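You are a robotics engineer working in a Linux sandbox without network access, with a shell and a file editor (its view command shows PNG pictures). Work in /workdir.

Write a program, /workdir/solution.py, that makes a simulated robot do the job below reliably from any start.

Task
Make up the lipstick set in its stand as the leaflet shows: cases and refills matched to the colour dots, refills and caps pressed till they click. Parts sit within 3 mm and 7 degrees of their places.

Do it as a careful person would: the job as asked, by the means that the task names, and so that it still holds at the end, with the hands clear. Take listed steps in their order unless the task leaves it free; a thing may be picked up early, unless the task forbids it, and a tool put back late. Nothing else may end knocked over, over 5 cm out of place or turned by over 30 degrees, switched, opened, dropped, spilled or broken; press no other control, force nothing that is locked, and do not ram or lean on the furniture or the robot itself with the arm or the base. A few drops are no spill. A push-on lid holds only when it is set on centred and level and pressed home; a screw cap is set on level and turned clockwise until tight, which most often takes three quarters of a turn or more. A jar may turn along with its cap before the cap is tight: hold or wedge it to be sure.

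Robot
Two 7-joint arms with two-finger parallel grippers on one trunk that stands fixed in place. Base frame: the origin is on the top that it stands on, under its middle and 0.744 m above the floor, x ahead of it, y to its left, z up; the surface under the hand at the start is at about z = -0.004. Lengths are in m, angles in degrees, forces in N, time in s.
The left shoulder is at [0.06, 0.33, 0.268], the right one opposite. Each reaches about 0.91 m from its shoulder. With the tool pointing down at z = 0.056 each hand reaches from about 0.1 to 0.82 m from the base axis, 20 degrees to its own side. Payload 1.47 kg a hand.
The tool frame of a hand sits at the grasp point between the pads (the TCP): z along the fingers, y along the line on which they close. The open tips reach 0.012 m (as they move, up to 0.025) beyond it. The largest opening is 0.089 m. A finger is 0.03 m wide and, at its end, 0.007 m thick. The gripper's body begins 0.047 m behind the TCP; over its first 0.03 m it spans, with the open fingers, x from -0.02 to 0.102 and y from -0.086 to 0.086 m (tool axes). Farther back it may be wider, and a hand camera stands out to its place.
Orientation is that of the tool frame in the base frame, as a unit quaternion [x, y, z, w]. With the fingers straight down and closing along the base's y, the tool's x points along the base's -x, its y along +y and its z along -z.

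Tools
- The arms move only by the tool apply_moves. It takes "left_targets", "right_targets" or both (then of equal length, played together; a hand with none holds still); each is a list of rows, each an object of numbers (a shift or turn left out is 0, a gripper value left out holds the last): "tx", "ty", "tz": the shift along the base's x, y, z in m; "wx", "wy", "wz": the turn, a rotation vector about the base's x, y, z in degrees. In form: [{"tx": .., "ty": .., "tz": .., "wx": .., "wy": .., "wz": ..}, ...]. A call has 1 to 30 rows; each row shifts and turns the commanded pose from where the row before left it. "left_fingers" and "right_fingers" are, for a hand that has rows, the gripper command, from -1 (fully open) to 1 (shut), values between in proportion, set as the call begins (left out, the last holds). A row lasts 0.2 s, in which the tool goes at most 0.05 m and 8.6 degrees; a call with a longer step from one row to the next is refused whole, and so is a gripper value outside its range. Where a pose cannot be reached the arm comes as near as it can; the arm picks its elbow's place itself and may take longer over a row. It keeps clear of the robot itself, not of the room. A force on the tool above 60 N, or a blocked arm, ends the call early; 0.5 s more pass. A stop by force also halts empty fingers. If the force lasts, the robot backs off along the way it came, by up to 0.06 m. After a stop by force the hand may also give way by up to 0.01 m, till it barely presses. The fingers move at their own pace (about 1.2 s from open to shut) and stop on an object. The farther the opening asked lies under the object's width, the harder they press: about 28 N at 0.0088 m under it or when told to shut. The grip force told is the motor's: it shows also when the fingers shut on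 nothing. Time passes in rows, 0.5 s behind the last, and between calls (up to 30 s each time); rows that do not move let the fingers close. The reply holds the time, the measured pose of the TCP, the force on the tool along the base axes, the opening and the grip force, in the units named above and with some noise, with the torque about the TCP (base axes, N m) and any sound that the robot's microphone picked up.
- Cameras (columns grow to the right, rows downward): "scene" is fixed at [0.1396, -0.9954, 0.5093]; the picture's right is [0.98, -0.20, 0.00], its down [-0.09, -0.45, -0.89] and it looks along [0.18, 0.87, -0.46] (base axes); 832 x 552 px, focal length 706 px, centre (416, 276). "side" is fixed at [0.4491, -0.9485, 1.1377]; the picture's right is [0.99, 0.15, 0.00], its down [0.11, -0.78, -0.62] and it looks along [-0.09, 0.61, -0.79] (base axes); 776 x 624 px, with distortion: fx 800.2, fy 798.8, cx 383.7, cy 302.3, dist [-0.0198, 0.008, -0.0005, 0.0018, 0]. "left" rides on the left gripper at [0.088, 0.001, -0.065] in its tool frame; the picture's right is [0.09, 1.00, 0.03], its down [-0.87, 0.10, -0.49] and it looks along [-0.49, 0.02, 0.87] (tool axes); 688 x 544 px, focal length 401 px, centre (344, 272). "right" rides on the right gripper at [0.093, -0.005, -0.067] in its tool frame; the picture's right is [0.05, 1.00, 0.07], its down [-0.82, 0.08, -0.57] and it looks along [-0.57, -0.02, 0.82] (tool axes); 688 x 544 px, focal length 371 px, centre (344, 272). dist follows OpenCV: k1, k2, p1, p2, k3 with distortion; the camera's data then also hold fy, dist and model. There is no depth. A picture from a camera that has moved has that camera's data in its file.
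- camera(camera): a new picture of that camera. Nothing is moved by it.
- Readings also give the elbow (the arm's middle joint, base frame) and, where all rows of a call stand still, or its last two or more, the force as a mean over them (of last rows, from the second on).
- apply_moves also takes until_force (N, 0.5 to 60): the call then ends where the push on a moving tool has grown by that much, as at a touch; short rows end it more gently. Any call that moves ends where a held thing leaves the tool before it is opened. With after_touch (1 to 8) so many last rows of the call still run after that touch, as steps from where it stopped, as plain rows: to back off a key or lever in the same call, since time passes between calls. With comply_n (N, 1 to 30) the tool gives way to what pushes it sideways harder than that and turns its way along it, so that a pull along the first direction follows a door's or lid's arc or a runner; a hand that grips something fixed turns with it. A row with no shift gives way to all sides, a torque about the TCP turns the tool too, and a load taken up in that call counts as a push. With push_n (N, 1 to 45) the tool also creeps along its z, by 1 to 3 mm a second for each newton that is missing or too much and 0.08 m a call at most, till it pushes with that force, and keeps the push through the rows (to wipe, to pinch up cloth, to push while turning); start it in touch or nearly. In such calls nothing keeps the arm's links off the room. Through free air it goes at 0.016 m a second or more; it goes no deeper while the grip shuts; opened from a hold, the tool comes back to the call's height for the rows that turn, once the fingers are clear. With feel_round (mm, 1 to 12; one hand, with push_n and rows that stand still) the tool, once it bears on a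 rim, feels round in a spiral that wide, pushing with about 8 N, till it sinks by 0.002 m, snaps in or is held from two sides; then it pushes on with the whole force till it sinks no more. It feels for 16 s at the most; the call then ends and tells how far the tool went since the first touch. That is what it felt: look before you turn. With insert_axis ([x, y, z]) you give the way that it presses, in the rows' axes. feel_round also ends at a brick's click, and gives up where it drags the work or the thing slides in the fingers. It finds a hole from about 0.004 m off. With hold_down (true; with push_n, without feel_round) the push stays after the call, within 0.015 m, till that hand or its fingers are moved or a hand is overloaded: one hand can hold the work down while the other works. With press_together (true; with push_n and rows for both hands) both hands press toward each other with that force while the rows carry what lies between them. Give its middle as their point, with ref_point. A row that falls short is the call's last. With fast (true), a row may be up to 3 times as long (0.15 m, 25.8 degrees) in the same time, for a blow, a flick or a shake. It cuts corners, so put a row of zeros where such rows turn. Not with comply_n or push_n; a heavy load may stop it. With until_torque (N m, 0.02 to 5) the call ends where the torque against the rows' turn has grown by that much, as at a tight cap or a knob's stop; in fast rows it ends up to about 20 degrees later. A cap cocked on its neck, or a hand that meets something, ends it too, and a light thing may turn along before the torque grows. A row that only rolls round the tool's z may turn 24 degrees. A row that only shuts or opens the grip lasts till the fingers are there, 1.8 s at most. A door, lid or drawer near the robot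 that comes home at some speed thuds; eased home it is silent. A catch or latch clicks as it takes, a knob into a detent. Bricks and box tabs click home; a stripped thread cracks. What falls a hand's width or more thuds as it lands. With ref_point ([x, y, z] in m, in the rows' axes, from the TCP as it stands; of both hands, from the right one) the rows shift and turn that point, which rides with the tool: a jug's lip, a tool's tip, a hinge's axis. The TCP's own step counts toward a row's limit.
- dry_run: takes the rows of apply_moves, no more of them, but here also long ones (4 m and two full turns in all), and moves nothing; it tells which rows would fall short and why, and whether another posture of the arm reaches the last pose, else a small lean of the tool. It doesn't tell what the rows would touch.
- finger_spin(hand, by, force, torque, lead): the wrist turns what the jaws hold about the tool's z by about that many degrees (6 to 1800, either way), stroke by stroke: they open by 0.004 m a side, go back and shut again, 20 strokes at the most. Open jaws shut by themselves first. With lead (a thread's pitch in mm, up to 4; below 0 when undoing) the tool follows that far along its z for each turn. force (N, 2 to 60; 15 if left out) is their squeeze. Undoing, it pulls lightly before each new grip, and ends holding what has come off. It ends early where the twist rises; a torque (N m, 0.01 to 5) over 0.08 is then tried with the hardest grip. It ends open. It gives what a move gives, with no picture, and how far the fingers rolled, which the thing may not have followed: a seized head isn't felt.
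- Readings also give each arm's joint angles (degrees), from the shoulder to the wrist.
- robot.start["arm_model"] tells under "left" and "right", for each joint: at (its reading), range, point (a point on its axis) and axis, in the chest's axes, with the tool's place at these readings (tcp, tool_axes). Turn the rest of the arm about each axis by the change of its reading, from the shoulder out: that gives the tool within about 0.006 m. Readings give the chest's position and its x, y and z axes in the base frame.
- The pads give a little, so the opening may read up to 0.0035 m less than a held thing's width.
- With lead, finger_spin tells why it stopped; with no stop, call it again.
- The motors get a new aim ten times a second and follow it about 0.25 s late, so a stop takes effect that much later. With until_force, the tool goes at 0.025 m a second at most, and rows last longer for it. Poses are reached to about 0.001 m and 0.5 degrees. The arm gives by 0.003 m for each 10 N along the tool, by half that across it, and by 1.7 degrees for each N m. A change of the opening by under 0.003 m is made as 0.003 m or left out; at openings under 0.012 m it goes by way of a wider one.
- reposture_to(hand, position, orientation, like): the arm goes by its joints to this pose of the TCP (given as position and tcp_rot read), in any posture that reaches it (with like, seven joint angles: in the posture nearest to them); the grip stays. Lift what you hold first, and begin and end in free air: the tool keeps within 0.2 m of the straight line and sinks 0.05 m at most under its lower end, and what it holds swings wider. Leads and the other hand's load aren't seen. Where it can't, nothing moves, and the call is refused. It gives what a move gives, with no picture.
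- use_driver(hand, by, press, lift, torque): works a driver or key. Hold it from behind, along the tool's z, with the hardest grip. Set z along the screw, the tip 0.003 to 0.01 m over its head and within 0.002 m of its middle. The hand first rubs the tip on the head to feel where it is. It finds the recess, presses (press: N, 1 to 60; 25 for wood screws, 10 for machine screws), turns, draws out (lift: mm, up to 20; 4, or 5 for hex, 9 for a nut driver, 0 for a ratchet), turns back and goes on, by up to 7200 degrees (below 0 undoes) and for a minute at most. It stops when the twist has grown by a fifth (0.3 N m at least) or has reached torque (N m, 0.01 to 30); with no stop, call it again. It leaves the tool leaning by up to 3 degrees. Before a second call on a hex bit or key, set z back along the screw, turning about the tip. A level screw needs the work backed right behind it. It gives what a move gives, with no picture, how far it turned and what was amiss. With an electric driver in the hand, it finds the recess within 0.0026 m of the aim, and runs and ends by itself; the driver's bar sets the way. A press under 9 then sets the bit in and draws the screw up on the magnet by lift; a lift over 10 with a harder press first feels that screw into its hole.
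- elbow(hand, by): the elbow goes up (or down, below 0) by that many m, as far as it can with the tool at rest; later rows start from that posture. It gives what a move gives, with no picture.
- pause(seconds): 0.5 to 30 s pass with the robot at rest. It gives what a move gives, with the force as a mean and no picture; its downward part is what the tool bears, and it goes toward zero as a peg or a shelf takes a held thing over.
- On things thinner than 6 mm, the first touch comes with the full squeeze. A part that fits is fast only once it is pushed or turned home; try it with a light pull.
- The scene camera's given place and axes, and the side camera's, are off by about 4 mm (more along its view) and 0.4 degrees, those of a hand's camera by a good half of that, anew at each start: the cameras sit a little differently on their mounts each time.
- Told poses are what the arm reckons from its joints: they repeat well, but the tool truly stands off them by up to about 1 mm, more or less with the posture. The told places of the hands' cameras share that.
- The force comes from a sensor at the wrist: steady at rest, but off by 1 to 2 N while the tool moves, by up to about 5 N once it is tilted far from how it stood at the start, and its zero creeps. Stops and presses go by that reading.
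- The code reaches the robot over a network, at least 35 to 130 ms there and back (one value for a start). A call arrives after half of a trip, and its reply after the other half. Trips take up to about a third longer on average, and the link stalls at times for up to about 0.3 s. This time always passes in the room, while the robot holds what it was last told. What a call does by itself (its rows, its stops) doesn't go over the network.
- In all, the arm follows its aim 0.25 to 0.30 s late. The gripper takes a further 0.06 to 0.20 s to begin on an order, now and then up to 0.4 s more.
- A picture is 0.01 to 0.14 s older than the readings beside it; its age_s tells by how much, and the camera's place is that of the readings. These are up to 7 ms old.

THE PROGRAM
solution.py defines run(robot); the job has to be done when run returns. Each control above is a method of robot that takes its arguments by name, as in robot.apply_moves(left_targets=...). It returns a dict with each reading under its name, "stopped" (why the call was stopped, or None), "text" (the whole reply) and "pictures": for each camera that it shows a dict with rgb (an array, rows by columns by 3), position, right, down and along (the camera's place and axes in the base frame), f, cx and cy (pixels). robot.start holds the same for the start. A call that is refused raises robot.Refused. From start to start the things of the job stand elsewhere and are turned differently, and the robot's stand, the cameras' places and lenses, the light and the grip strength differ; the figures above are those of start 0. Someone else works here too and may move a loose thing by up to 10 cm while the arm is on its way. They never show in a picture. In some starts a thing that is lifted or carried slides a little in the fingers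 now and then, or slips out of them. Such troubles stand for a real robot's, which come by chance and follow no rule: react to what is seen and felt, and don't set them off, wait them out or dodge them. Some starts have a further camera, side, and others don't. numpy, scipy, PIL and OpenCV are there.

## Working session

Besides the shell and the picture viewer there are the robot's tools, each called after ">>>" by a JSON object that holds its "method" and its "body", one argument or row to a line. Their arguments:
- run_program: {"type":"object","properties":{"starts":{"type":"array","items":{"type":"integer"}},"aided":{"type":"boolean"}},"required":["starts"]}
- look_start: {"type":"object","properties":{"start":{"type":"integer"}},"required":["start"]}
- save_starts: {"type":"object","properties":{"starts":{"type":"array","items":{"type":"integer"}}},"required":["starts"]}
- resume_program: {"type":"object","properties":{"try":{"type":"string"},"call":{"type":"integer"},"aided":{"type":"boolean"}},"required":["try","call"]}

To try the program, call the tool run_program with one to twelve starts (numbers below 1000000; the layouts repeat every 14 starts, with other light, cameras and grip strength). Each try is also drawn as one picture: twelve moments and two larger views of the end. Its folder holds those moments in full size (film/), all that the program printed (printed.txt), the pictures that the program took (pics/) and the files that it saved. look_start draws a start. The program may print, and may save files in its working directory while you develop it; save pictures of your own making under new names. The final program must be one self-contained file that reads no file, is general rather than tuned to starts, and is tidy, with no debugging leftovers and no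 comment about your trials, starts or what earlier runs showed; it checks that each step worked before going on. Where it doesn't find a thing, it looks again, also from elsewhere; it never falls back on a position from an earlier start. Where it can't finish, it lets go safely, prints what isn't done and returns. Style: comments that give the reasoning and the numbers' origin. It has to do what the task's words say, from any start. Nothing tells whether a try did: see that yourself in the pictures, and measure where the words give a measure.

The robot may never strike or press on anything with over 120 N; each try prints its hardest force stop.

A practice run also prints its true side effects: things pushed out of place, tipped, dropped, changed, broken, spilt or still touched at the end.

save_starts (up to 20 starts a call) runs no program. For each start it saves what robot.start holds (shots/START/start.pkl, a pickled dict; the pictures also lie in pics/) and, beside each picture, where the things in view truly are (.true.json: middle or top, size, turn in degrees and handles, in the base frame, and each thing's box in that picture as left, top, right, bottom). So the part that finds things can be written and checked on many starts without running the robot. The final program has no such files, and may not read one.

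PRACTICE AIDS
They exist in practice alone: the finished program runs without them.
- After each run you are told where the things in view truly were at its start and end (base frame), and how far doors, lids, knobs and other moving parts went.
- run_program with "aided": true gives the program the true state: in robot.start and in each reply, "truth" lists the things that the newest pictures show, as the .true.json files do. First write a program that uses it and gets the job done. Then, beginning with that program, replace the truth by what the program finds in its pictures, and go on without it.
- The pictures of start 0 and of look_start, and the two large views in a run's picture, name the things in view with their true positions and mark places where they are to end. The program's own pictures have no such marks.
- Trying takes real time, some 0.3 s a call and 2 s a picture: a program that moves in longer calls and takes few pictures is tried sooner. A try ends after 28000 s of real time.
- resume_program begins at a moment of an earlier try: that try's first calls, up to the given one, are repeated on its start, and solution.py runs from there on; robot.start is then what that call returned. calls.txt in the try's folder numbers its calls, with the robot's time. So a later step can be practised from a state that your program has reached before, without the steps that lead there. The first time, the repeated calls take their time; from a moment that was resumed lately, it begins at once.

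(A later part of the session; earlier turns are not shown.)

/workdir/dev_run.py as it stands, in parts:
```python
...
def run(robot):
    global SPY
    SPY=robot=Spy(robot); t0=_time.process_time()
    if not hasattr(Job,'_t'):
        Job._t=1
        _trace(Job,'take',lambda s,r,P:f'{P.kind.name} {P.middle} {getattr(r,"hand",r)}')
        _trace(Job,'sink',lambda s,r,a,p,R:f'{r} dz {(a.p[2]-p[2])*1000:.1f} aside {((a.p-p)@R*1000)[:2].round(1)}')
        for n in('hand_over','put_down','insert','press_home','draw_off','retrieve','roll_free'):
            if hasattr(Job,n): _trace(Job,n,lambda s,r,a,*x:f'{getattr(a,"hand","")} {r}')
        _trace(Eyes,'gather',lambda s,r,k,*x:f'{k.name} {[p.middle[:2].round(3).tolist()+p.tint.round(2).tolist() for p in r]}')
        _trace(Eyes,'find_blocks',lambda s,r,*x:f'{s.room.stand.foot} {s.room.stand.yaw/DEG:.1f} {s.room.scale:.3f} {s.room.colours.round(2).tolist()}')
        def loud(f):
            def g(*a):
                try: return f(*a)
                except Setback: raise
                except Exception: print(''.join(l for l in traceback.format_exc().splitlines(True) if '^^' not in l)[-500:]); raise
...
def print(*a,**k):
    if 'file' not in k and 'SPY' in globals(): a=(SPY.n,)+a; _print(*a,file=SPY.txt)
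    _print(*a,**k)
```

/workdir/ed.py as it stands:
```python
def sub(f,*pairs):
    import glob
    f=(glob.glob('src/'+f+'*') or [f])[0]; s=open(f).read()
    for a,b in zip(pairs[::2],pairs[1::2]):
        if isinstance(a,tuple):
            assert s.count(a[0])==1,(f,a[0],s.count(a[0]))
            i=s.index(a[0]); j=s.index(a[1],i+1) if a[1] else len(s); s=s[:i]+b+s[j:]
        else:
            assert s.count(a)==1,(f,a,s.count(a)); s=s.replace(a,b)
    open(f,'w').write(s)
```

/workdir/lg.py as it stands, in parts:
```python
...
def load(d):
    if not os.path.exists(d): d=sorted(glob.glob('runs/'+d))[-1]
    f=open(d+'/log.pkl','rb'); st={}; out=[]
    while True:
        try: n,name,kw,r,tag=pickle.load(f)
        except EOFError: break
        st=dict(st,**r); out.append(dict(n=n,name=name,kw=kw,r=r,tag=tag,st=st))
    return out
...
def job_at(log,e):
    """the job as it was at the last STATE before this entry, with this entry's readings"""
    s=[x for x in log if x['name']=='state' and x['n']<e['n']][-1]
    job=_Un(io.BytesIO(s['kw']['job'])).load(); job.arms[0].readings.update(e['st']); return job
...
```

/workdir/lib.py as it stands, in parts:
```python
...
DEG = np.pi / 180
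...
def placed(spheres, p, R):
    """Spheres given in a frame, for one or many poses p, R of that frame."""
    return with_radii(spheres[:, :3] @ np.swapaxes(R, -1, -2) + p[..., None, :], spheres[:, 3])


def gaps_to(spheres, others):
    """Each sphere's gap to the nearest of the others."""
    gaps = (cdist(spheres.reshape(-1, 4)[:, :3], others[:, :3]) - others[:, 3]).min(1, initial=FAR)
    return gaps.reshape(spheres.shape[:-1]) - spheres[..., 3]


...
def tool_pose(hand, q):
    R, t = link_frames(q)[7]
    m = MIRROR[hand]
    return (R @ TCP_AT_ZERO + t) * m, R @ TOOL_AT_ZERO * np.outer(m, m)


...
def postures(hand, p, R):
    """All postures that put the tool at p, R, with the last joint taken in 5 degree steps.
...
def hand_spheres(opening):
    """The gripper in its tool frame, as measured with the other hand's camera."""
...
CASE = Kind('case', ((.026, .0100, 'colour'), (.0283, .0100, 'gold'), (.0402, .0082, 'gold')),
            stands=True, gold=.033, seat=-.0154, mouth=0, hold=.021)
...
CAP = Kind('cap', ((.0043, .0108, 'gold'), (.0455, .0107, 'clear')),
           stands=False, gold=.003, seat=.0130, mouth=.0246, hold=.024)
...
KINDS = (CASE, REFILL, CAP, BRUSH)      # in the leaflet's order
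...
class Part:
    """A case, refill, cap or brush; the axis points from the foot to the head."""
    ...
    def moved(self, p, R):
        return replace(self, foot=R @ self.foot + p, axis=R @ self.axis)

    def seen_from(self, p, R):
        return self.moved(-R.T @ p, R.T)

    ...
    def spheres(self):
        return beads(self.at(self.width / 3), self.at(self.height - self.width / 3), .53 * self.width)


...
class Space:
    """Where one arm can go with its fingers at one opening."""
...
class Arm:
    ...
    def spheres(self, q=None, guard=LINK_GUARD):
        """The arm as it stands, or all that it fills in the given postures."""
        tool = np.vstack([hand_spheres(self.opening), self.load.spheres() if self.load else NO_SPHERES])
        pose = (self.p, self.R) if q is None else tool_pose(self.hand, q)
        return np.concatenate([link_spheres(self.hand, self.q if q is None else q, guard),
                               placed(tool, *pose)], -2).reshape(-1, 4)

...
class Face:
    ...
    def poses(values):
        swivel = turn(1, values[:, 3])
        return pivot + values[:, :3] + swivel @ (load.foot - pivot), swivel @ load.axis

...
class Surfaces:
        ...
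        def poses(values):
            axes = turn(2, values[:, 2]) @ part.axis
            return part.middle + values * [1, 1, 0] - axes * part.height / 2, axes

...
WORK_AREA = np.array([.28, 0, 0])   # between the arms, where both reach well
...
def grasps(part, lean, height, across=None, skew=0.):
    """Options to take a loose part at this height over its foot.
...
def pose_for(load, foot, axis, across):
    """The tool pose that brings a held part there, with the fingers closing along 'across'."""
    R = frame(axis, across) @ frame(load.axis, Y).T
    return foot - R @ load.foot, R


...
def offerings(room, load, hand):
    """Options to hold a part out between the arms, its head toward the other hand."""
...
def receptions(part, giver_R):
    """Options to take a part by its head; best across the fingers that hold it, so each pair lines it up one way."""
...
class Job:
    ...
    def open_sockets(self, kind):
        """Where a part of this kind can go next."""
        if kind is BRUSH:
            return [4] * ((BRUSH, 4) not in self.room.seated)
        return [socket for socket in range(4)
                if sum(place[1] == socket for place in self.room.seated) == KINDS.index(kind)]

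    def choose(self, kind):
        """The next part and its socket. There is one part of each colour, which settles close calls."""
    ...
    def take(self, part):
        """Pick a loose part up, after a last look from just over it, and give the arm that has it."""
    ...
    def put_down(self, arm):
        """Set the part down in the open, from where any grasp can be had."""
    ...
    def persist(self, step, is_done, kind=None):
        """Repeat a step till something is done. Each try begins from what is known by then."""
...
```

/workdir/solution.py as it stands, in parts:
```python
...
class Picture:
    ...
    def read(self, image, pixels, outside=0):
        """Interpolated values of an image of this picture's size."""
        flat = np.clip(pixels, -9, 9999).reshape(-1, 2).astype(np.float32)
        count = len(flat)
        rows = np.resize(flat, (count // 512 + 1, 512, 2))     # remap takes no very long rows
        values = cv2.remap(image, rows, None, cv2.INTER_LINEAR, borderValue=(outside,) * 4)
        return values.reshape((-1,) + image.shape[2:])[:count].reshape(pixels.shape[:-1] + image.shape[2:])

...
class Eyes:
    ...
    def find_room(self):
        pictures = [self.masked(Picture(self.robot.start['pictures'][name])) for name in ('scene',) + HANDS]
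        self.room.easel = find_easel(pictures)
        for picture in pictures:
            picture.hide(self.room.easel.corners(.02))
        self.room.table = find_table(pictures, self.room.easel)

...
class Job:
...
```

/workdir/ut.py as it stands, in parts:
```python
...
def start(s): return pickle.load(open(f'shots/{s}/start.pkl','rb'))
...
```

View /workdir/o.png

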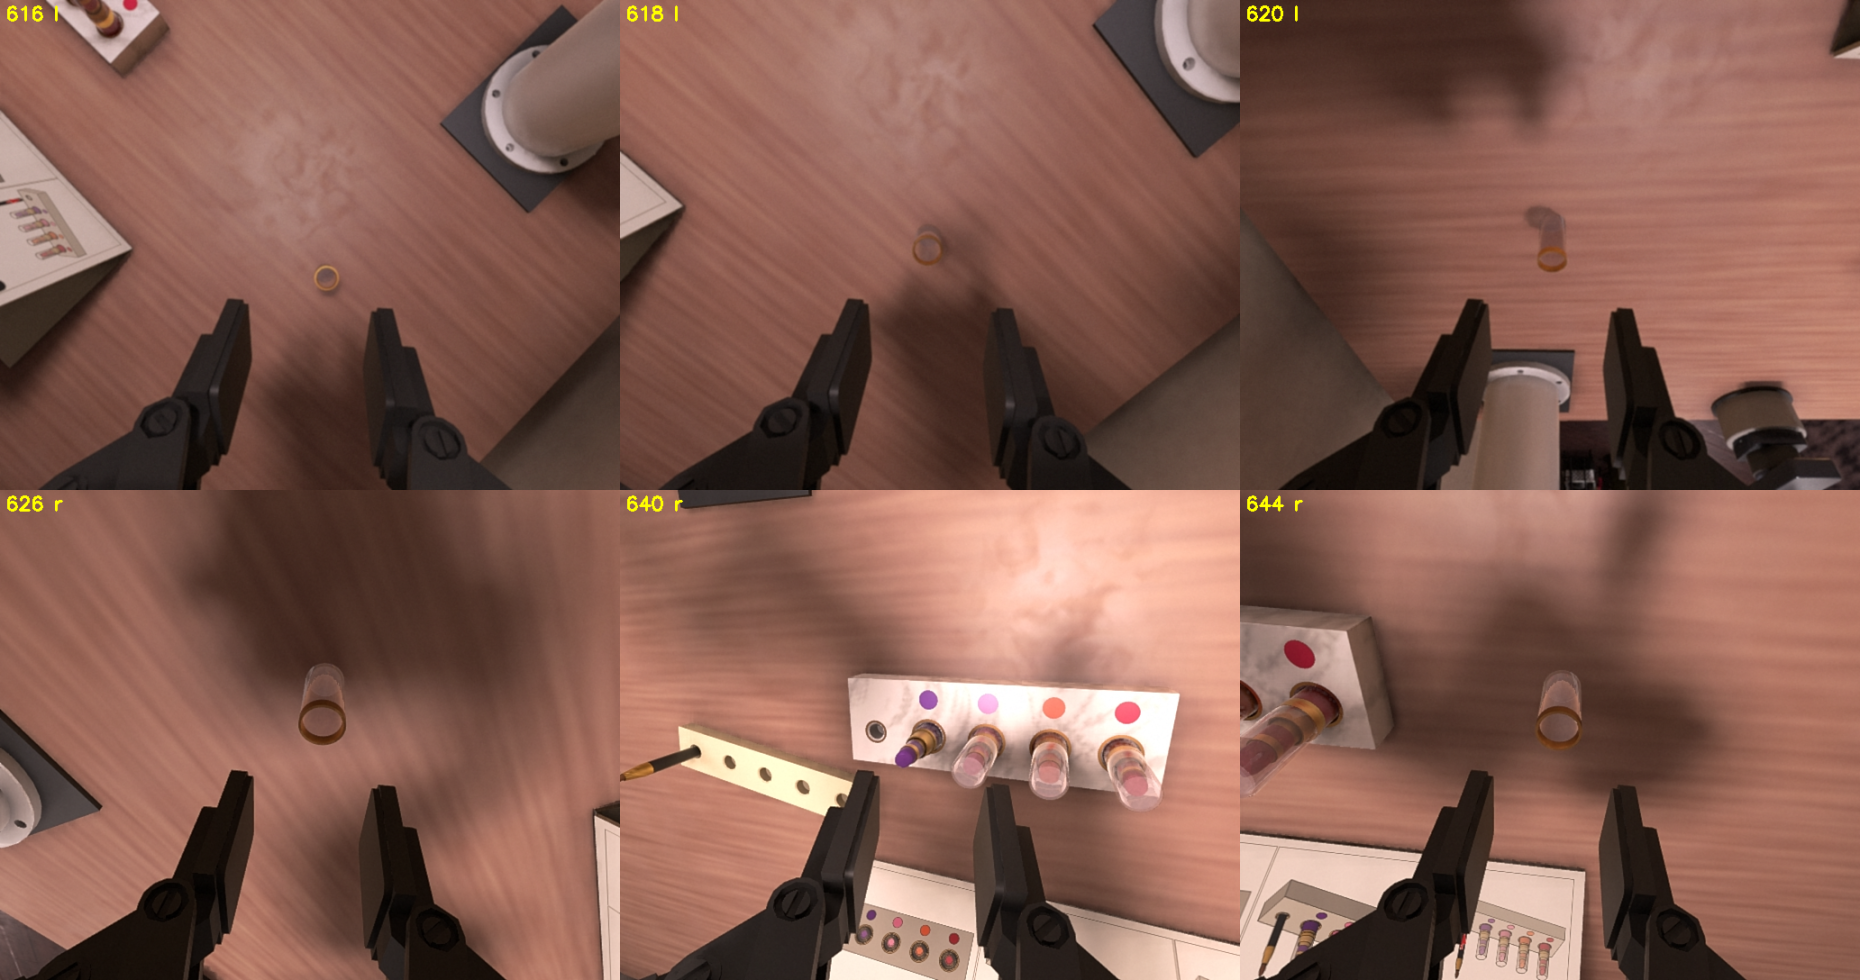

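```bash
cd /workdir && cat src/f2_parts.py
```

```text
# --------------------------------------------------------------------------- the parts

GOLD = heading(66 * DEG)[:2]    # its tint against white points this way


def bare_table(look, hidden, window):
    """How the table would look with nothing on it: the median over a window of so many pixels."""
    small, hidden = look[4::8, 4::8], hidden[4::8, 4::8]
    reach = np.linspace(-window / 16, window / 16, 9).round().astype(int)
    padded = np.pad(np.where(hidden[..., None], np.inf, small), [(reach[-1],) * 2] * 2 + [(0, 0)],
                    constant_values=np.inf)
    stack = np.sort([padded[i:i + len(small), j:j + small.shape[1]] for i, j in grid(reach, reach) + reach[-1]], 0)
    median = np.take_along_axis(stack, np.isfinite(stack).sum(0, keepdims=True) // 2, 0)[0]
    return cv2.resize(cv2.blur(np.where(np.isfinite(median), median, small), (3, 3)), look.shape[1::-1])


def facing_frame(picture, feet, axes):
    """For parts seen in a picture: the way to the camera, and the side and front of their cylinders."""
    view = unit(picture.origin - feet - .02 * axes)
    side = unit(np.cross(axes, view) + 1e-9)
    return view, side, np.cross(side, axes)


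def outline(picture, kind, scale, feet, axes):
    """Points on the edges of a part for many poses, and the directions across those edges."""
    view, side, front = facing_frame(picture, feet, axes)
    # Rows of (side, front, height) for the points and for the edge's direction there.
    points, along, start = [], [], 0
    arc = heading(np.linspace(20, 160, 9) * DEG)
    for end, radius, _ in kind.zones:
        sides = grid((-radius, radius), [0], np.arange(start + .001, end, .0025))
        points += [sides] + [radius * arc + height * Z for height in ((end,) if start else (0, end))]
        along += [0 * sides + Z] + [np.cross(Z, arc)] * (1 if start else 2)
        start = end
    basis = np.stack([side, front, axes], 1)
    points, along = np.vstack(points) @ basis, np.vstack(along) @ basis
    # The far half of a rim shows only on the end that is turned to the camera.
    head_on = ((axes * view).sum(1) > 0)[:, None, None]
    rim = np.where(head_on, start * Z - kind.zones[-1][1] * arc, -kind.zones[0][1] * arc)
    points = feet[:, None] + scale * np.hstack([points, rim @ basis])
    return points, np.cross(np.hstack([along, np.cross(Z, arc) @ basis]), view[:, None])


def outline_contrast(picture, kind, scale, feet, axes, reaches):
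    """How clearly each of those points shows, from 0 to 1, and which are in view."""
    points, outward = outline(picture, kind, scale, feet, axes)
    contrast = 0
    for reach in reaches:
        change, seen = picture.step_across(points, outward, reach)
        step = length(change - .5 * change.mean(-1, keepdims=True))     # shading counts half
        contrast = contrast + seen * step ** 2 / (step ** 2 + (.07 if kind is CAP else .12) ** 2) / len(reaches)
    return contrast, seen


def band_contrast(picture, scale, feet, axes):
    """How much more golden a cap's band is than its border, from -1 to 1: its two edges alone look alike."""
    (end, radius, _), (_, side, front) = CAP.zones[0], facing_frame(picture, feet, axes)
    arc = radius * heading(np.linspace(30, 150, 9) * DEG)
    sides = grid((-1, 1), [0], np.linspace(.001, end - .001, 4))
    inside, outside = [
        feet[:, None] + scale * np.vstack([arc + low * Z, arc + high * Z, sides * [wide, 1, 1]])
        @ np.stack([side, front, axes], 1)
        for low, high, wide in ((.001, end - .001, radius - .001), (-.001, end + .002, radius + .001))]
    step = (picture.at(picture.tint, inside) - picture.at(picture.tint, outside)) @ GOLD
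    return (np.tanh(step / .4) * picture.shows(inside)).mean(1)


def side_tints(picture, part, low, high):
    """The tints in view between two heights on the side of a part that faces the camera."""
    _, side, front = facing_frame(picture, part.foot, part.axis)
    ring = heading(np.linspace(65, 115, 5) * DEG)[:, :2] @ [side, front] * part.width / 2
    points = ring[:, None] + part.at(np.linspace(low, high, 8)[:, None] * part.scale)
    return picture.at(picture.tint, points)[picture.shows(points)] - picture.white


def note_tint(picture, part):
    starts = [0] + [zone[0] for zone in part.kind.zones]
    for start, (end, _, surface) in zip(starts, part.kind.zones):
        tints = side_tints(picture, part, start + .2 * (end - start), end - .3 * (end - start))
        if surface == 'colour' and len(tints) > 20:
            slant = np.arccos(abs(unit(picture.origin - part.middle) @ part.axis))
            part.tints.append((slant, np.median(tints, 0)))


def fit_held(pictures, load, p, R):
    """A part's pose between the fingers. They centre it; it can only slide and swivel between them."""
    pivot = load.at(np.clip((Z * (tip_reach(load.width) - .008) - load.foot) @ load.axis, .008, load.firm - .008))
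    usual = np.array([.0012, .0004, .0012, 2 * DEG])
    # The lipstick is cut on the slant, so only the firm length has a known outline.
    firm = replace(load.kind, zones=load.kind.zones[:-1]) if load.firm < load.height else load.kind
    # One picture alone cannot tell a shift along its line of sight.
    blind = unit(load.foot - (pictures[0].origin - p) @ R) * (len(pictures) == 1)

    def poses(values):
        swivel = turn(1, values[:, 3])
        return pivot + values[:, :3] + swivel @ (load.foot - pivot), swivel @ load.axis

    def score(values):
        feet, axes = poses(values)
        feet, axes, total = p + feet @ R.T, axes @ R.T, 0
        for picture in pictures:
            contrast, seen = outline_contrast(picture, firm, load.scale, feet, axes, (1.5, 4))
            total += np.where(seen, contrast, .6).mean(1)
            if load.kind is CAP and by_head(load):
                total += .3 * band_contrast(picture, load.scale, feet, axes)
        odd = np.log1p((values / usual) ** 2).sum(1) + ((values[:, :3] @ np.c_[Y, blind] / usual[1]) ** 2).sum(1)
        return total / len(pictures) - .006 * odd

    tries = [climb(score, np.zeros(4), usual * [wide, 1, wide, wide], rounds=10, count=100 * wide) for wide in (1, 5)]
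    (foot,), (axis,) = poses(max(tries, key=lambda fit: fit[1])[0][None])
    return replace(load, foot=foot, axis=axis)


class Surfaces:
    """A picture of the table, each pixel rated from -1 to 1 for each surface that parts have."""

    def __init__(self, picture, room):
        self.room, self.scale = room, room.scale
        seated = [room.stand.home(*place) for place in room.seated]
        self.picture = picture = picture.without(seated)
        # These hide nothing that lies in front of them or on top, but they aren't table.
        for block in FOOT_PLATES + [room.easel]:
            picture.hide(block.corners(.002), FAR / 2)
        corners = room.stand.corners(.002)
        top = picture.on_level(np.argwhere(picture.region(corners))[:, ::-1], corners[:, 2].max() - .003)
        picture.hide(corners, length(top - picture.origin))
        self.pixel = min(length(picture.on_level(picture.centre, room.level) - picture.origin), .4) / picture.f
        tint = picture.tint - picture.white.astype(np.float32)
        look = np.dstack([tint, picture.log.mean(2)])
        on_holder = picture.region(room.holder.corners(.002) if room.holder else NO_SPHERES[:, :3]) & ~picture.hidden
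        table = bare_table(look, on_holder | picture.hidden, .09 / self.pixel)
        if on_holder.any():
            holder = np.median(look[on_holder], 0)
            table[on_holder & (length(tint - holder[:2]) < length(tint - table[..., :2]))] = holder
        wood, lighter = table[..., :2], (look - table)[..., 2]

        def off_hue(hue, least):
            """Distance to the tints of a hue that are clearly stronger than the wood's."""
            strength = np.maximum(tint @ hue, np.maximum(wood @ hue + .2, least))
            return length(tint - strength[..., None] * hue) / (.7 + strength)

        distances = {
            'table': np.hypot(length(tint - wood), .12 * lighter),
            'gold': off_hue(GOLD, .5),
            'colour': np.min([off_hue(hue, .45) for hue in unit(room.colours)], 0),
            # A cap is a milky grey that lets a little of the wood through.
            'clear': np.hypot(np.minimum(length(tint - .3 * wood + [0, .05]), length(tint - .65 * wood + [0, .04])),
                              .3 * np.minimum(lighter + .1, 0))}
        ratings = {}
        for surface, distance in distances.items():
            rest = np.min([d for name, d in distances.items() if name != surface], 0)
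            ratings[surface] = np.tanh(2.5 * (rest - distance) / (rest + distance + .03)).astype(np.float32)
        # Where the table isn't behind it, a part shows by gold and colour that aren't the stand's own.
        spots = [(room.stand.to_world(np.r_[x, y, STAND_SIZE[2]] * self.scale), radius, 0)
                 for x, y, radius in STAND_FACE.spots]
        for foot, radius, height in spots + [(part.foot, part.width / 2, part.height) for part in seated]:
            ring = foot + (radius + .002) * heading(np.arange(12) * 30 * DEG)
            own = picture.region(np.vstack([ring, ring + height * Z]))
            ratings['gold'][own] = ratings['colour'][own] = 0
        vivid = np.maximum(ratings['gold'], ratings['colour']).clip(0)
        ratings['any'] = np.where(picture.hidden, vivid, -ratings.pop('table'))
        ratings['clear'][picture.hidden] = np.minimum(ratings['clear'][picture.hidden], .3)
        for plate in FOOT_PLATES:       # a cap is lighter than these
            if (on_plate := picture.region(plate.corners(.002)) & (picture.cover == FAR / 2)).any():
                ratings['clear'][on_plate & (look[..., 2] < np.percentile(look[on_plate, 2], 35) + .25)] = -1
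        # The rim of a standing cap can pass for orange, or be a white line in the lamp's glare.
        line = cv2.morphologyEx(look[..., 2], cv2.MORPH_TOPHAT, np.ones((int(.006 / self.pixel),) * 2))
        ratings['rim'] = np.maximum.reduce([ratings['gold'], ratings['colour'], np.tanh(10 * line - 1.5)])
        # The wrong surface of a part is still better than bare table.
        self.maps = {surface: (rating + ratings['any']) / 2 for surface, rating in ratings.items()}
        # A standing cap's wall is lit by the table and may have just its tint.
        self.maps['sheer'] = np.maximum(self.maps['clear'], .4) - 1.4 * vivid
        # The brush's glossy handle takes on the wood's tint; it shows as a dark stripe.
        stripe = cv2.morphologyEx(look[..., 2], cv2.MORPH_BLACKHAT, np.ones((int(.025 / self.pixel),) * 2))
        self.maps['black'] = np.where(picture.hidden, .25, np.tanh(10 * stripe - 1.5)) - vivid

    def skin(self, kind, feet, axes):
        """For each zone and for the end in view: its surface, sample points and area in the picture."""
        view, side, front = facing_frame(self.picture, feet, axes)
        basis, head_on = np.stack([side, front, axes], 1) * self.scale, (axes * view).sum(1)
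        arc, start = heading(np.arccos(np.linspace(-.8, .8, 5))), 0
        for end, radius, surface in kind.zones:
            count = int((end - start) / .003) + 1
            heights = start + (end - start) * (np.arange(count) + .5) / count
            points = (radius * arc + heights[:, None, None] * Z).reshape(-1, 3)
            area = 2 * radius * (end - start) * np.sqrt(1 - head_on ** 2)
            if kind is CAP and abs(axes[0, 2]) > .7:
                surface = {'gold': 'rim', 'clear': 'sheer'}[surface]
            if surface == 'rim':    # 2 mm wide, and seen all round through the wall
                points = (radius - .001) * heading(np.arange(18) * 20 * DEG) + kind.gold * Z
                area = area + .004 * np.pi * radius
            yield surface, feet[:, None] + points @ basis, area
            start = end
        disc = np.sqrt(np.linspace(.05, .95, 12))[:, None] * heading(np.arange(12) * 2.4)
        points = np.where(head_on[:, None, None] > 0, radius * disc + end * Z, kind.zones[0][1] * disc) @ basis
        yield 'any', feet[:, None] + points, np.pi * radius ** 2 * np.abs(head_on)

    def halo(self, kind, feet, axes):
        """Points 4 mm outside a part's outline."""
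        view, side, _ = facing_frame(self.picture, feet, axes)
        radius, height = kind.zones[0][1], kind.zones[-1][0]
        sides = grid((-radius - .004, radius + .004), np.linspace(0, height, 5)) @ np.stack([side, axes], 1)
        beyond = np.cross(view, side) * (radius * np.abs((axes * view).sum(1, keepdims=True)) + .004)
        ends = [end + share * radius * side
                for end in (-beyond, height * axes + beyond) for share in (-.6, -.2, .2, .6)]
        return feet[:, None] + self.scale * np.hstack([sides, np.stack(ends, 1)])

    def rate(self, kind, feet, axes, edges=True):
        """For poses of a part: how well they match (1 at best), the share in view, and their rank."""
        picture, total, seen, weights, areas = self.picture, 0, 0, 0, 0
        for surface, points, area in self.skin(kind, feet, axes):
            rating, shown = picture.at(self.maps[surface], points), picture.shows(points)
            # The root lets narrow bands count too: they tell the kinds and their two ends apart.
            total += np.sqrt(area) * np.where(shown, rating, .25).mean(1)
            seen, weights, areas = seen + area * shown.mean(1), weights + np.sqrt(area), areas + area
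        halo = self.halo(kind, feet, axes)
        spill = np.where(picture.shows(halo), picture.at(self.maps['any'], halo).clip(0), .6)
        match = total / weights - .6 * spill.mean(1)
        if edges:
            contrast, _ = outline_contrast(picture, kind, self.scale, feet, axes, (1.5, .0015 / self.pixel + 1))
            match = (match + contrast.mean(1)) / 2
        # Of two that match alike, the one that explains more of the picture ranks higher.
        return match, seen / areas, match * np.sqrt(areas) * picture.f * self.pixel / .025 / length(
            feet + kind.gold * axes - picture.origin)

    def settle(self, part):
        """The part at the pose nearby that matches best, and its rating."""
        def poses(values):
            axes = turn(2, values[:, 2]) @ part.axis
            return part.middle + values * [1, 1, 0] - axes * part.height / 2, axes

        values, _ = climb(lambda v: self.rate(part.kind, *poses(v))[0], np.zeros(3), [.003, .003, 8 * DEG],
                          rounds=8, count=64)
        feet, axes = poses(values[None])
        return (replace(part, foot=feet[0], axis=axes[0]), *np.ravel(self.rate(part.kind, feet, axes)))

    def resting_at(self, kind, pixel):
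        """For each way in which a part could rest with its gold near this pixel: the best pose and its rank."""
        near = np.linspace(-.006, .006, 5)
        tops = [self.room.level + block.size[2] for block in self.room.blocks()
                if block.inset(self.picture.on_level(pixel, self.room.level + block.size[2] + .01)) > -.02]
        # From above a case can look like a standing cap; by the time caps are sought, no case is loose.
        stances = {CASE: (1, 0, -1), REFILL: (1, 0), CAP: (1, 0, -1) if self.room.sought is CAP else (0,), BRUSH: (0,)}
        for stance, floor in itertools.product(stances[kind], [self.room.level] + tops):
            values = grid(near, near, [0] if stance else np.arange(0, 360, 15) * DEG)
            axes = stance * Z + (not stance) * heading(values[:, 2])
            height = {1: kind.gold, 0: kind.zones[0][1], -1: kind.zones[-1][0] - kind.gold}[stance]
            gold = self.picture.on_level(pixel, floor + height * self.scale) + values * [1, 1, 0]
            feet = gold - axes * kind.gold * self.scale
            ranks = self.rate(kind, feet, axes, edges=False)[2]
            part = Part(kind, feet[ranks.argmax()], axes[ranks.argmax()], self.scale)
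            if self.room.floor_at(part.middle) == floor:
                yield part, ranks.max()

    def strongest(self, image, where, count):
        """So many pixels on the table, of those marked, at which an image is highest."""
        pixels = np.argwhere(where)[np.argsort(-image[where]), ::-1]
        places = self.picture.on_level(pixels, self.room.level + .03)
        return pixels[(self.room.table.inset(places) > .015) & self.picture.shows(places)][:count]

    def by_gold(self):
        """The parts that could explain the patches of gold; every part has some."""
        gold = cv2.GaussianBlur(self.maps['gold'].clip(0), (0, 0), .004 / self.pixel)
        peaks = (gold == ndimage.maximum_filter(gold, int(.012 / self.pixel))) & (gold > .03)
        for pixel in self.strongest(gold, peaks, 24):
            ranks = dict(guess for kind in KINDS for guess in self.resting_at(kind, pixel))
            yield from (part for part in ranks if ranks[part] > max(.05, max(ranks.values()) - .25))

    def anywhere(self, kind):
        """The likeliest parts of one kind wherever the table isn't bare, whether gold shows there or not."""
        step = int(.01 / self.pixel)
        filled = cv2.blur(self.maps['any'], (step, step))
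        lattice = (np.indices(filled.shape) % step == 0).all(0)
        ranks = dict(guess for pixel in self.strongest(filled, lattice & (filled > -.5) & (np.abs(filled) > .01), 200)
                     for guess in self.resting_at(kind, pixel))
        for stance in (1, 0, -1):
            yield from sorted((part for part in ranks if part.axis[2] == stance), key=ranks.get)[-4:]

    def in_holes(self):
        """The parts that could be standing in the holder. The play in a hole lets the brush lean by 15 degrees."""
        leaning = turn(2, np.arange(0, 360, 15) * DEG) @ turn(1, 15 * DEG) @ Z
        for hole, (kind, axes) in itertools.product(self.room.holder.to_world(HOLES * self.scale),
                                                    ((REFILL, Z[None]), (BRUSH, Z[None]), (BRUSH, leaning))):
            feet = hole + .005 * (Z - axes)
            matches = self.rate(kind, feet, axes)[0]
            if matches.max() > .15:
                yield Part(kind, feet[matches.argmax()], axes[matches.argmax()], self.scale)

    def judges(self, part, seen):
        """Whether enough of a part would be in view, from near and steeply enough, to tell if it is there."""
        ray = self.picture.origin - part.middle
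        return seen > .8 and length(ray) < .55 and unit(ray)[2] > np.cos(58 * DEG)

    def support(self, part):
        """How far this picture bears out what another one suggests: about 1 if it does, None if it cannot tell."""
        found, match, seen, _ = self.settle(part)
        if not self.judges(found, seen):
            return None
        return np.clip(.3 + 1.2 * match, 0, 1.15) / (1 + (length(found.middle - part.middle) / .012) ** 2)

    def update(self, witness=None):
        """Bring the list of loose parts up to date, and give those that this picture shows well."""
        picture, room = self.picture, self.room

        def overlap(a, b):
            return cdist(*(picture.project(part.spheres()[:, :3]) for part in (a, b))).min() < .009 / self.pixel

        rivals = list(self.by_gold())
        rivals += self.anywhere(room.sought) if room.sought else []
        rivals += self.in_holes() if room.holder else []
        unjudged = [part for part in room.loose
                    if not self.judges(part, self.rate(part.kind, part.foot[None], part.axis[None])[1])]
        entries = []
        for part in rivals + [part for part in room.loose if part not in unjudged]:
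            found, match, seen, rank = self.settle(part)
            # What was seen before, or rests as its kind is laid out, gets the benefit of the doubt.
            if part in room.loose:
                trust = 1.15
            else:
                trust = 1 if not part.odd else .9 if part.kind is room.sought else .78
                found.sure = not (part.odd or room.sought)
            if witness and (support := witness.support(found)) is not None:
                trust, found.sure = support, True
            entries.append((trust * rank, trust * match, seen, part, found))
        winners, shown = list(unjudged), []
        for _, match, seen, part, found in sorted(entries, key=lambda entry: -entry[0]):
            known = part in room.loose
            if not any(overlap(found, other) for other in winners if not (known and other in room.loose)):
                winners.append(part)
                part.foot, part.axis, part.sure = found.foot, found.axis, found.sure
                note_tint(picture, part)
                if match > .33 if known else match > .48 and self.judges(part, seen):
                    shown.append(part)
        room.loose = unjudged + shown
        return shown
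```

```bash
cd /workdir && cat lg.py; cat dev_log.py; cat build.py; ls runs | tail -30
```

```text
from ut import *
import lib as L, sys, os
np.set_printoptions(precision=4,suppress=True,linewidth=200)
def load(d):
    if not os.path.exists(d): d=sorted(glob.glob('runs/'+d))[-1]
    f=open(d+'/log.pkl','rb'); st={}; out=[]
    while True:
        try: n,name,kw,r,tag=pickle.load(f)
        except EOFError: break
        st=dict(st,**r); out.append(dict(n=n,name=name,kw=kw,r=r,tag=tag,st=st))
    return out
def shot(e,h=None):
    p=e['r']['pictures']; p=p[h] if h else list(p.values())[0]
    return dict(p,rgb=cv2.imdecode(p['rgb'],1))
def arms_of(log,e,room=None):
    if 'arms' not in log[0]:
        rd=dict(log[0]['st'],pictures={h:shot(log[0],h) for h in L.HANDS}); log[0]['arms']=[L.Arm(None,h,rd,room) for h in L.HANDS]
    A=[L.copy.copy(a) for a in log[0]['arms']]; A[0].other,A[1].other=A[1],A[0]
    for a in A: a.readings=e['st']; a.room=room
    return A
def alltruth(log):
    T=[]
    for e in log:
        for t in e['r'].get('truth') or []:
            if all(t['name']!=o['name'] or np.linalg.norm(np.subtract(t['centre'],o['centre']))>.005 for o in T): T.append(t)
    return T
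import io
class _Un(pickle.Unpickler):
    def persistent_load(s,n): return getattr(L,n,None)
def job_at(log,e):
    """the job as it was at the last STATE before this entry, with this entry's readings"""
    s=[x for x in log if x['name']=='state' and x['n']<e['n']][-1]
    job=_Un(io.BytesIO(s['kw']['job'])).load(); job.arms[0].readings.update(e['st']); return job
def pic_at(job,e):
    a=job.arms[L.HANDS.index(e['kw']['camera'])]
    return job.eyes.masked(L.Picture(shot(e),a.R@a.camera_error,a.camera_white)),a
import pickle,time as _time,traceback
np.set_printoptions(precision=4,suppress=True,linewidth=200)
class Spy:
    """Records every call; pictures are stored as PNG."""
    def __init__(s,robot):
        s.r=robot; s.start=robot.start; s.Refused=robot.Refused; s.f=open('log.pkl','wb'); s.tag=''; s.truth={}; s.n=0; s.txt=open('log.txt','w')
        s.keep('start',{},robot.start)
    last_truth=[]
    def note(s,name,data): pickle.dump((s.n,name,data,{},s.tag),s.f); s.f.flush()
    def keep(s,name,kw,r):
        d=dict(r)
        d['pictures']={k:dict(v,rgb=cv2.imencode('.png',np.asarray(v['rgb']))[1]) for k,v in (r.get('pictures') or {}).items()}
        pickle.dump((s.n,name,kw,d,s.tag),s.f); s.f.flush()
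        if r.get('pictures'):
            s.last_truth=r.get('truth') or []
            for t in r.get('truth') or []: s.truth[(t['name'],tuple(t['centre']))]=t
    def __getattr__(s,name):
        def f(**kw):
            s.n+=1
            try: r=getattr(s.r,name)(**kw)
            except s.Refused as e:
                print(s.n,'REFUSED',name,kw.get('hand'),np.round(kw.get('like',[])),str(e)[:200],file=s.txt); s.n-=1; raise
            s.keep(name,kw,r)
            extra=[('stop' if 'as much as was asked' in l else l[:260]) for l in r['text'].split('\n') if not l.startswith(('left_','right_','chest','clock','left joints','right joints','stops so','hardest','truth','head pan'))]
            if name=='reposture_to':
                e=np.array(r[kw['hand']+'_joint angles'])-kw['like']
                if abs(e).max()>20 or r['stopped']: print(s.n,'rp',kw['hand'],np.round(kw['like']),e.round(),r['stopped'],file=s.txt)
            if name=='dry_run' and 'fall short' in r['text']: print(s.n,'dry',list(kw),r['text'][:250],file=s.txt)
            if 'clock' in r:
                h=kw.get('hand') or ('left' if 'left_targets' in kw else 'right')
                rows=kw.get(h+'_targets',[]); d=np.array([sum(x.get(k,0) for x in rows) for k in('tx','ty','tz')])*1000
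                print(s.n,name[:5],h[0],round(r['clock'],1),d.round(1),' '.join(f'{k.split(chr(95))[-1][:3]}={v:.2g}' for k,v in kw.items() if k not in('hand','position','like','orientation','insert_axis') and 'targets' not in k),'->',(np.array(r[h+'_position'])*1000).round(1),'F',r[h+'_contact_force'],'w',r[h+'_grip_width'],extra or '',file=s.txt)
            else: print(s.n,name,kw.get('camera',''),s.tag,file=s.txt)
            s.txt.flush()
            return r
        return f
import glob,sys
s=''.join(open(f).read() for f in sorted(glob.glob('src/*.py')))
open('lib.py','w').write(s)
if len(sys.argv)>1:
    for f in sys.argv[1:]:
        if f!='final': s+='\n'+open(f).read()
    open('solution.py','w').write(s.rstrip()+'\n')
046_start112
046_start113
047_start107
048_start107
048_start114
048_start115
048_start116
048_start117
048_start118
048_start119
048_start120
048_start121
048_start122
049_start123
049_start124
049_start125
049_start126
049_start127
049_start128
049_start129
049_start130
049_start131
049_start132
049_start133
049_start135
050_start124
051_start124
052_start124
053_start133
054_start124
```

>>> {"method": "save_starts", "body": {
  "starts": [125]
}}

```text
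shots/125: start.pkl, pics/000_scene.true.json, pics/000_right.true.json, pics/000_left.true.json, pics/000_side.true.json
```

```bash
cd /workdir && cat > t_inv.py <<'E'
from lg import *
from lib import *
import time
def pairs_for(job,giver,load,rises):
    taker,opening=giver.other,load.width+.02
    giver.load=load; giver.readings[giver.hand+'_grip_width']=load.width
    def receiving(q):
        p,R=tool_pose(giver.hand,q); hand=giver.spheres(q)[:-len(load.spheres())]
        return Space(job.room,taker.hand,opening,hand).ways(taker.q,receptions(load.moved(p,R),R))
    fingers = placed(hand_spheres(opening), *receptions(giver.load, np.eye(3))[0][1][-1])
    g=gaps_to(fingers[fingers[:, 3] < .008], hand_spheres(giver.opening)).min()
    ways=Space(job.room,giver.hand,load.width,load=load).ways(giver.q,offerings(job.room,load,giver.hand),each=1)
    pairs=((way,reply) for way in itertools.islice(ways,0,300,3) for reply in itertools.islice(receiving(way.postures[0]),1))
    P=sorted(itertools.islice(pairs,16),key=lambda p:p[0].cost+p[1].cost); giver.load=None
    if not P: return f'gap {g*1000:.1f} none'
    w,r=P[0]; return f'gap {g*1000:.1f} n {len(P)} cost {w.cost:.1f}+{r.cost:.1f} at {w.poses[0][0].round(2)} zz {w.poses[0][1][2,2]:.2f} {r.poses[0][1][2,2]:.2f}'
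for run in sys.argv[1:]:
    log=load(run); e=[x for x in log if x['name']=='camera'][-8]; job=job_at(log,e)
    for a in job.arms: a.load=None
    for kind in (CAP,CASE):
      part=Part(kind,np.array([.3,.1,job.room.level+kind.zones[-1][0]]),-Z,1.)
      for lean in (0,30,-30,45,-45):
        p,R=grasps(part,lean*DEG,.013)[0][1][-1]; load=part.seen_from(p,R)
        for a in job.arms[1:]:
            t=time.time(); print(run,kind.name,lean,a.hand,pairs_for(job,a,load,None),f'{time.time()-t:.0f}s')
E
python - <<'E'
import ed
ed.sub('h_',"(70, 90, 110), (25, 45, 60))","(70, 90, 110), (0, 25, 45, 60))")
E
python build.py; python t_inv.py 048_start114 048_start117 048_start121
```

```text
048_start114 cap 0 right gap 15.5 n 16 cost 2.2+1.0 at [ 0.35 -0.1   0.16] zz 0.00 0.00 2s
048_start114 cap 30 right gap 20.8 n 16 cost 3.0+0.4 at [ 0.35 -0.17  0.15] zz -0.09 -0.42 2s
048_start114 cap -30 right gap 20.8 n 16 cost 2.5+0.6 at [ 0.35 -0.1   0.1 ] zz -0.09 -0.42 2s
048_start114 cap 45 right gap 21.4 n 16 cost 1.8+0.6 at [ 0.36 -0.1   0.11] zz -0.34 -0.42 2s
048_start114 cap -45 right gap 21.4 n 16 cost 1.9+0.6 at [ 0.36 -0.1   0.11] zz -0.34 -0.42 2s
048_start114 case 0 right gap 12.4 n 16 cost 2.2+1.0 at [ 0.35 -0.1   0.16] zz 0.00 0.00 2s
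048_start114 case 30 right gap 18.2 n 16 cost 3.0+0.4 at [ 0.35 -0.17  0.15] zz -0.09 -0.42 2s
048_start114 case -30 right gap 18.2 n 16 cost 2.5+0.7 at [ 0.35 -0.1   0.1 ] zz -0.09 -0.42 2s
048_start114 case 45 right gap 18.6 n 16 cost 1.8+0.7 at [ 0.36 -0.11  0.11] zz -0.34 -0.42 2s
048_start114 case -45 right gap 18.6 n 16 cost 1.9+0.7 at [ 0.36 -0.11  0.11] zz -0.34 -0.42 2sTraceback (most recent call last):
  File "/workdir/t_inv.py", line 18, in <module>
    log=load(run); e=[x for x in log if x['name']=='camera'][-8]; job=job_at(log,e)
TypeError: 'Part' object is not callable
```

```bash
cd /workdir && cat > mk_res125.py <<'E'
from lg import *
import io,types
st=pickle.load(open('shots/125/start.pkl','rb'))
R=types.SimpleNamespace(start=st)
job=L.Job(R); job.eyes.find_room()
job.room.seated=[(k,i) for k in (L.CASE,L.REFILL) for i in range(4)]+[(L.CAP,i) for i in range(3)]
class Pk(pickle.Pickler):
    def persistent_id(s,o):
        if o is R: return 'SPY'
        if isinstance(o,L.Kind): return o.name.upper()
        if isinstance(o,type) and o.__module__=='lib': return o.__name__
job.arms[0].readings.pop('pictures',None); job.arms[0].readings.pop('truth',None)
f=io.BytesIO(); Pk(f).dump(job)
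open('dev_res.py','w').write('RESUME=%r\n'%((615,f.getvalue()),))
E
python mk_res125.py && python build.py dev_log.py dev_run.py dev_res.py && python -c "import ast;ast.parse(open('solution.py').read())"
```

```text
(no output)
```

>>> {"method": "resume_program", "body": {
  "try": "049_start125",
  "call": 615,
  "aided": true
}}

```text
start 125: the program ran to its end; ended at 1088 s after 0 calls; force stops 0; side effects: lip refill purple on the floor; lip cap is still touched; lip refill red was dropped, not set down; picture: runs/056_start125/film.png
truly, at the start (base frame, m): lipstick case middle [0.105, 0.004, 0.017], turned 90.0 degrees; lipstick case middle [0.227, -0.215, 0.017], turned -128.0 degrees; lipstick case middle [0.472, 0.217, 0.017], turned -126.0 degrees; lipstick case middle [0.065, 0.048, 0.017], turned -153.0 degrees; lip brush middle [0.363, -0.415, 0.048], turned 145.0 degrees; lipstick refill middle [0.468, -0.323, 0.002], turned -123.0 degrees; clear lipstick cap middle [0.213, 0.127, 0.007], turned 125.0 degrees; lipstick refill middle [0.297, -0.301, 0.002], turned 174.0 degrees; clear lipstick cap middle [0.408, 0.247, 0.007], turned -136.0 degrees; lipstick refill middle [0.154, -0.481, 0.002], turned 116.0 degrees; clear lipstick cap middle [0.419, 0.152, 0.007], turned 75.0 degrees; lipstick refill middle [0.192, -0.284, 0.002], turned 133.0 degrees; clear lipstick cap middle [0.277, 0.303, 0.007], turned 63.0 degrees; lipstick leaflet middle [0.544, -0.061, 0.119], turned -90.0 degrees; refill holder middle [0.376, -0.33, 0.004], turned -99.0 degrees; lipstick stand middle [0.306, -0.114, 0.009], turned -89.0 degrees
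truly, at the end (base frame, m): lipstick case middle [0.312, -0.027, 0.026], turned -33.0 degrees; lipstick case middle [0.313, -0.071, 0.026], turned 68.0 degrees; lipstick case middle [0.314, -0.116, 0.026], turned 162.0 degrees; lipstick case middle [0.315, -0.16, 0.026], turned -62.0 degrees; lip brush middle [0.363, -0.415, 0.048], turned 145.0 degrees; lipstick refill middle [0.384, 0.034, 0.019], turned -68.0 degrees; clear lipstick cap middle [0.312, -0.027, 0.059], turned 37.0 degrees; lipstick refill middle [0.313, -0.071, 0.051], turned 85.0 degrees; clear lipstick cap middle [0.313, -0.071, 0.059], turned 30.0 degrees; lipstick refill middle [0.513, -0.489, 0.003], turned 83.0 degrees; clear lipstick cap middle [0.314, -0.116, 0.059], turned -133.0 degrees; lipstick refill middle [0.074, -0.221, -0.737], turned 71.0 degrees; clear lipstick cap middle [0.701, -0.096, 0.363], turned -176.0 degrees; lipstick leaflet middle [0.544, -0.061, 0.119], turned -90.0 degrees
615 , point, distance, slants), 60)))
  File "solution.py", line 1531, in views
    space = Space(self.room, arm.hand, arm.opening, arm.other.spheres() if other_stays else NO_SPHERES, arm.load)
  File "solution.py", line 518, in __init__
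    self.parts = np.vstack([FLANGES] + [part.spheres() for part in room.parts() if not any(
  File "solution.py", line 477, in parts
    return self.loose + [self.stand.home(*place) for place in self.seated]
AttributeError: 'NoneType' object has no attribute 'home'

Traceback (most recent call last):
  File "solution.py", line 2411, in run
    globals().get('resumed',Job.work)(job)
    ~~~~~~~~~~~~~~~~~~~~~~~~~~~~~~~~~^^^^^
  File "solution.py", line 2291, in work
    self.persist(partial(self.step, kind), lambda: not self.open_sockets(kind) and not self.owed, kind)
    ~~~~~~~~~~~~^^^^^^^^^^^^^^^^^^^^^^^^^^^^^^^^^^^^^^^^^^^^^^^^^^^^^^^^^^^^^^^^^^^^^^^^^^^^^^^^^^^^^^^
  File "solution.py", line 2397, in g
    try: return f(*a)
                ~^^^^
  File "solution.py", line 2263, in persist
    for picture in self.eyes.find_blocks(WORK_AREA):
                   ~~~~~~~~~~~~~~~~~~~~~^^^^^^^^^^^
  File "solution.py", line 2364, in g
    r=f(self,*a,**k); return r
  File "solution.py", line 1596, in find_blocks
    for picture in self.survey(around):
                   ~~~~~~~~~~~^^^^^^^^
  File "solution.py", line 1573, in survey
    picture = self.look_at(aim, .34, slants)
  File "solution.py", line 1553, in look_at
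    choices = [(arm, list(itertools.islice(self.views(arm, point, distance, slants), 60)))
                     ~~~~^^^^^^^^^^^^^^^^^^^^^^^^^^^^^^^^^^^^^^^^^^^^^^^^^^^^^^^^^^^^^^^^
  File "solution.py", line 1531, in views
    space = Space(self.room, arm.hand, arm.opening, arm.other.spheres() if other_stays else NO_SPHERES, arm.load)
  File "solution.py", line 518, in __init__
    self.parts = np.vstack([FLANGES] + [part.spheres() for part in room.parts() if not any(
                                                                   ~~~~~~~~~~^^
  File "solution.py", line 477, in parts
    return self.loose + [self.stand.home(*place) for place in self.seated]
                         ^^^^^^^^^^^^^^^
AttributeError: 'NoneType' object has no attribute 'home'
615 end cpu 0 calls 615
```

```bash
cd /workdir && python - <<'E'
import ed
ed.sub('b_',"for place in self.seated]","for place in self.seated if self.stand]")
E
sed -i "s/'retrieve','roll_free')/'retrieve','roll_free','feel_case')/" dev_run.py
cat > x_flip.py <<'E'
def _work(self):
    for kind in KINDS:
        if kind is CAP:
            try:
                part,_=self.choose(CAP); self.part=part; self.socket=0
                global ready_grasps
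                keep=ready_grasps
                ready_grasps=lambda P:[o for l in (45,-45) for o in grasps(P,l*DEG,.2*P.firm) if (P.axis@o[1][-1][1])[2]>.5]
                try: arm=self.take(part)
                finally: ready_grasps=keep
                self.picked_with=pose_for(arm.load,WORK_AREA,-Z,Y)[1]
                self.put_down(arm); print('flipped',self.room.loose[-1].axis)
            except Setback as s: print('flip failed',s)
        self.persist(partial(self.step, kind), lambda: not self.open_sockets(kind) and not self.owed, kind)
Job.work=_work
E
grep -n "room.stand\|self.stand" src/*.py | wc -l; python build.py dev_log.py dev_run.py x_flip.py
```

```text
38
```

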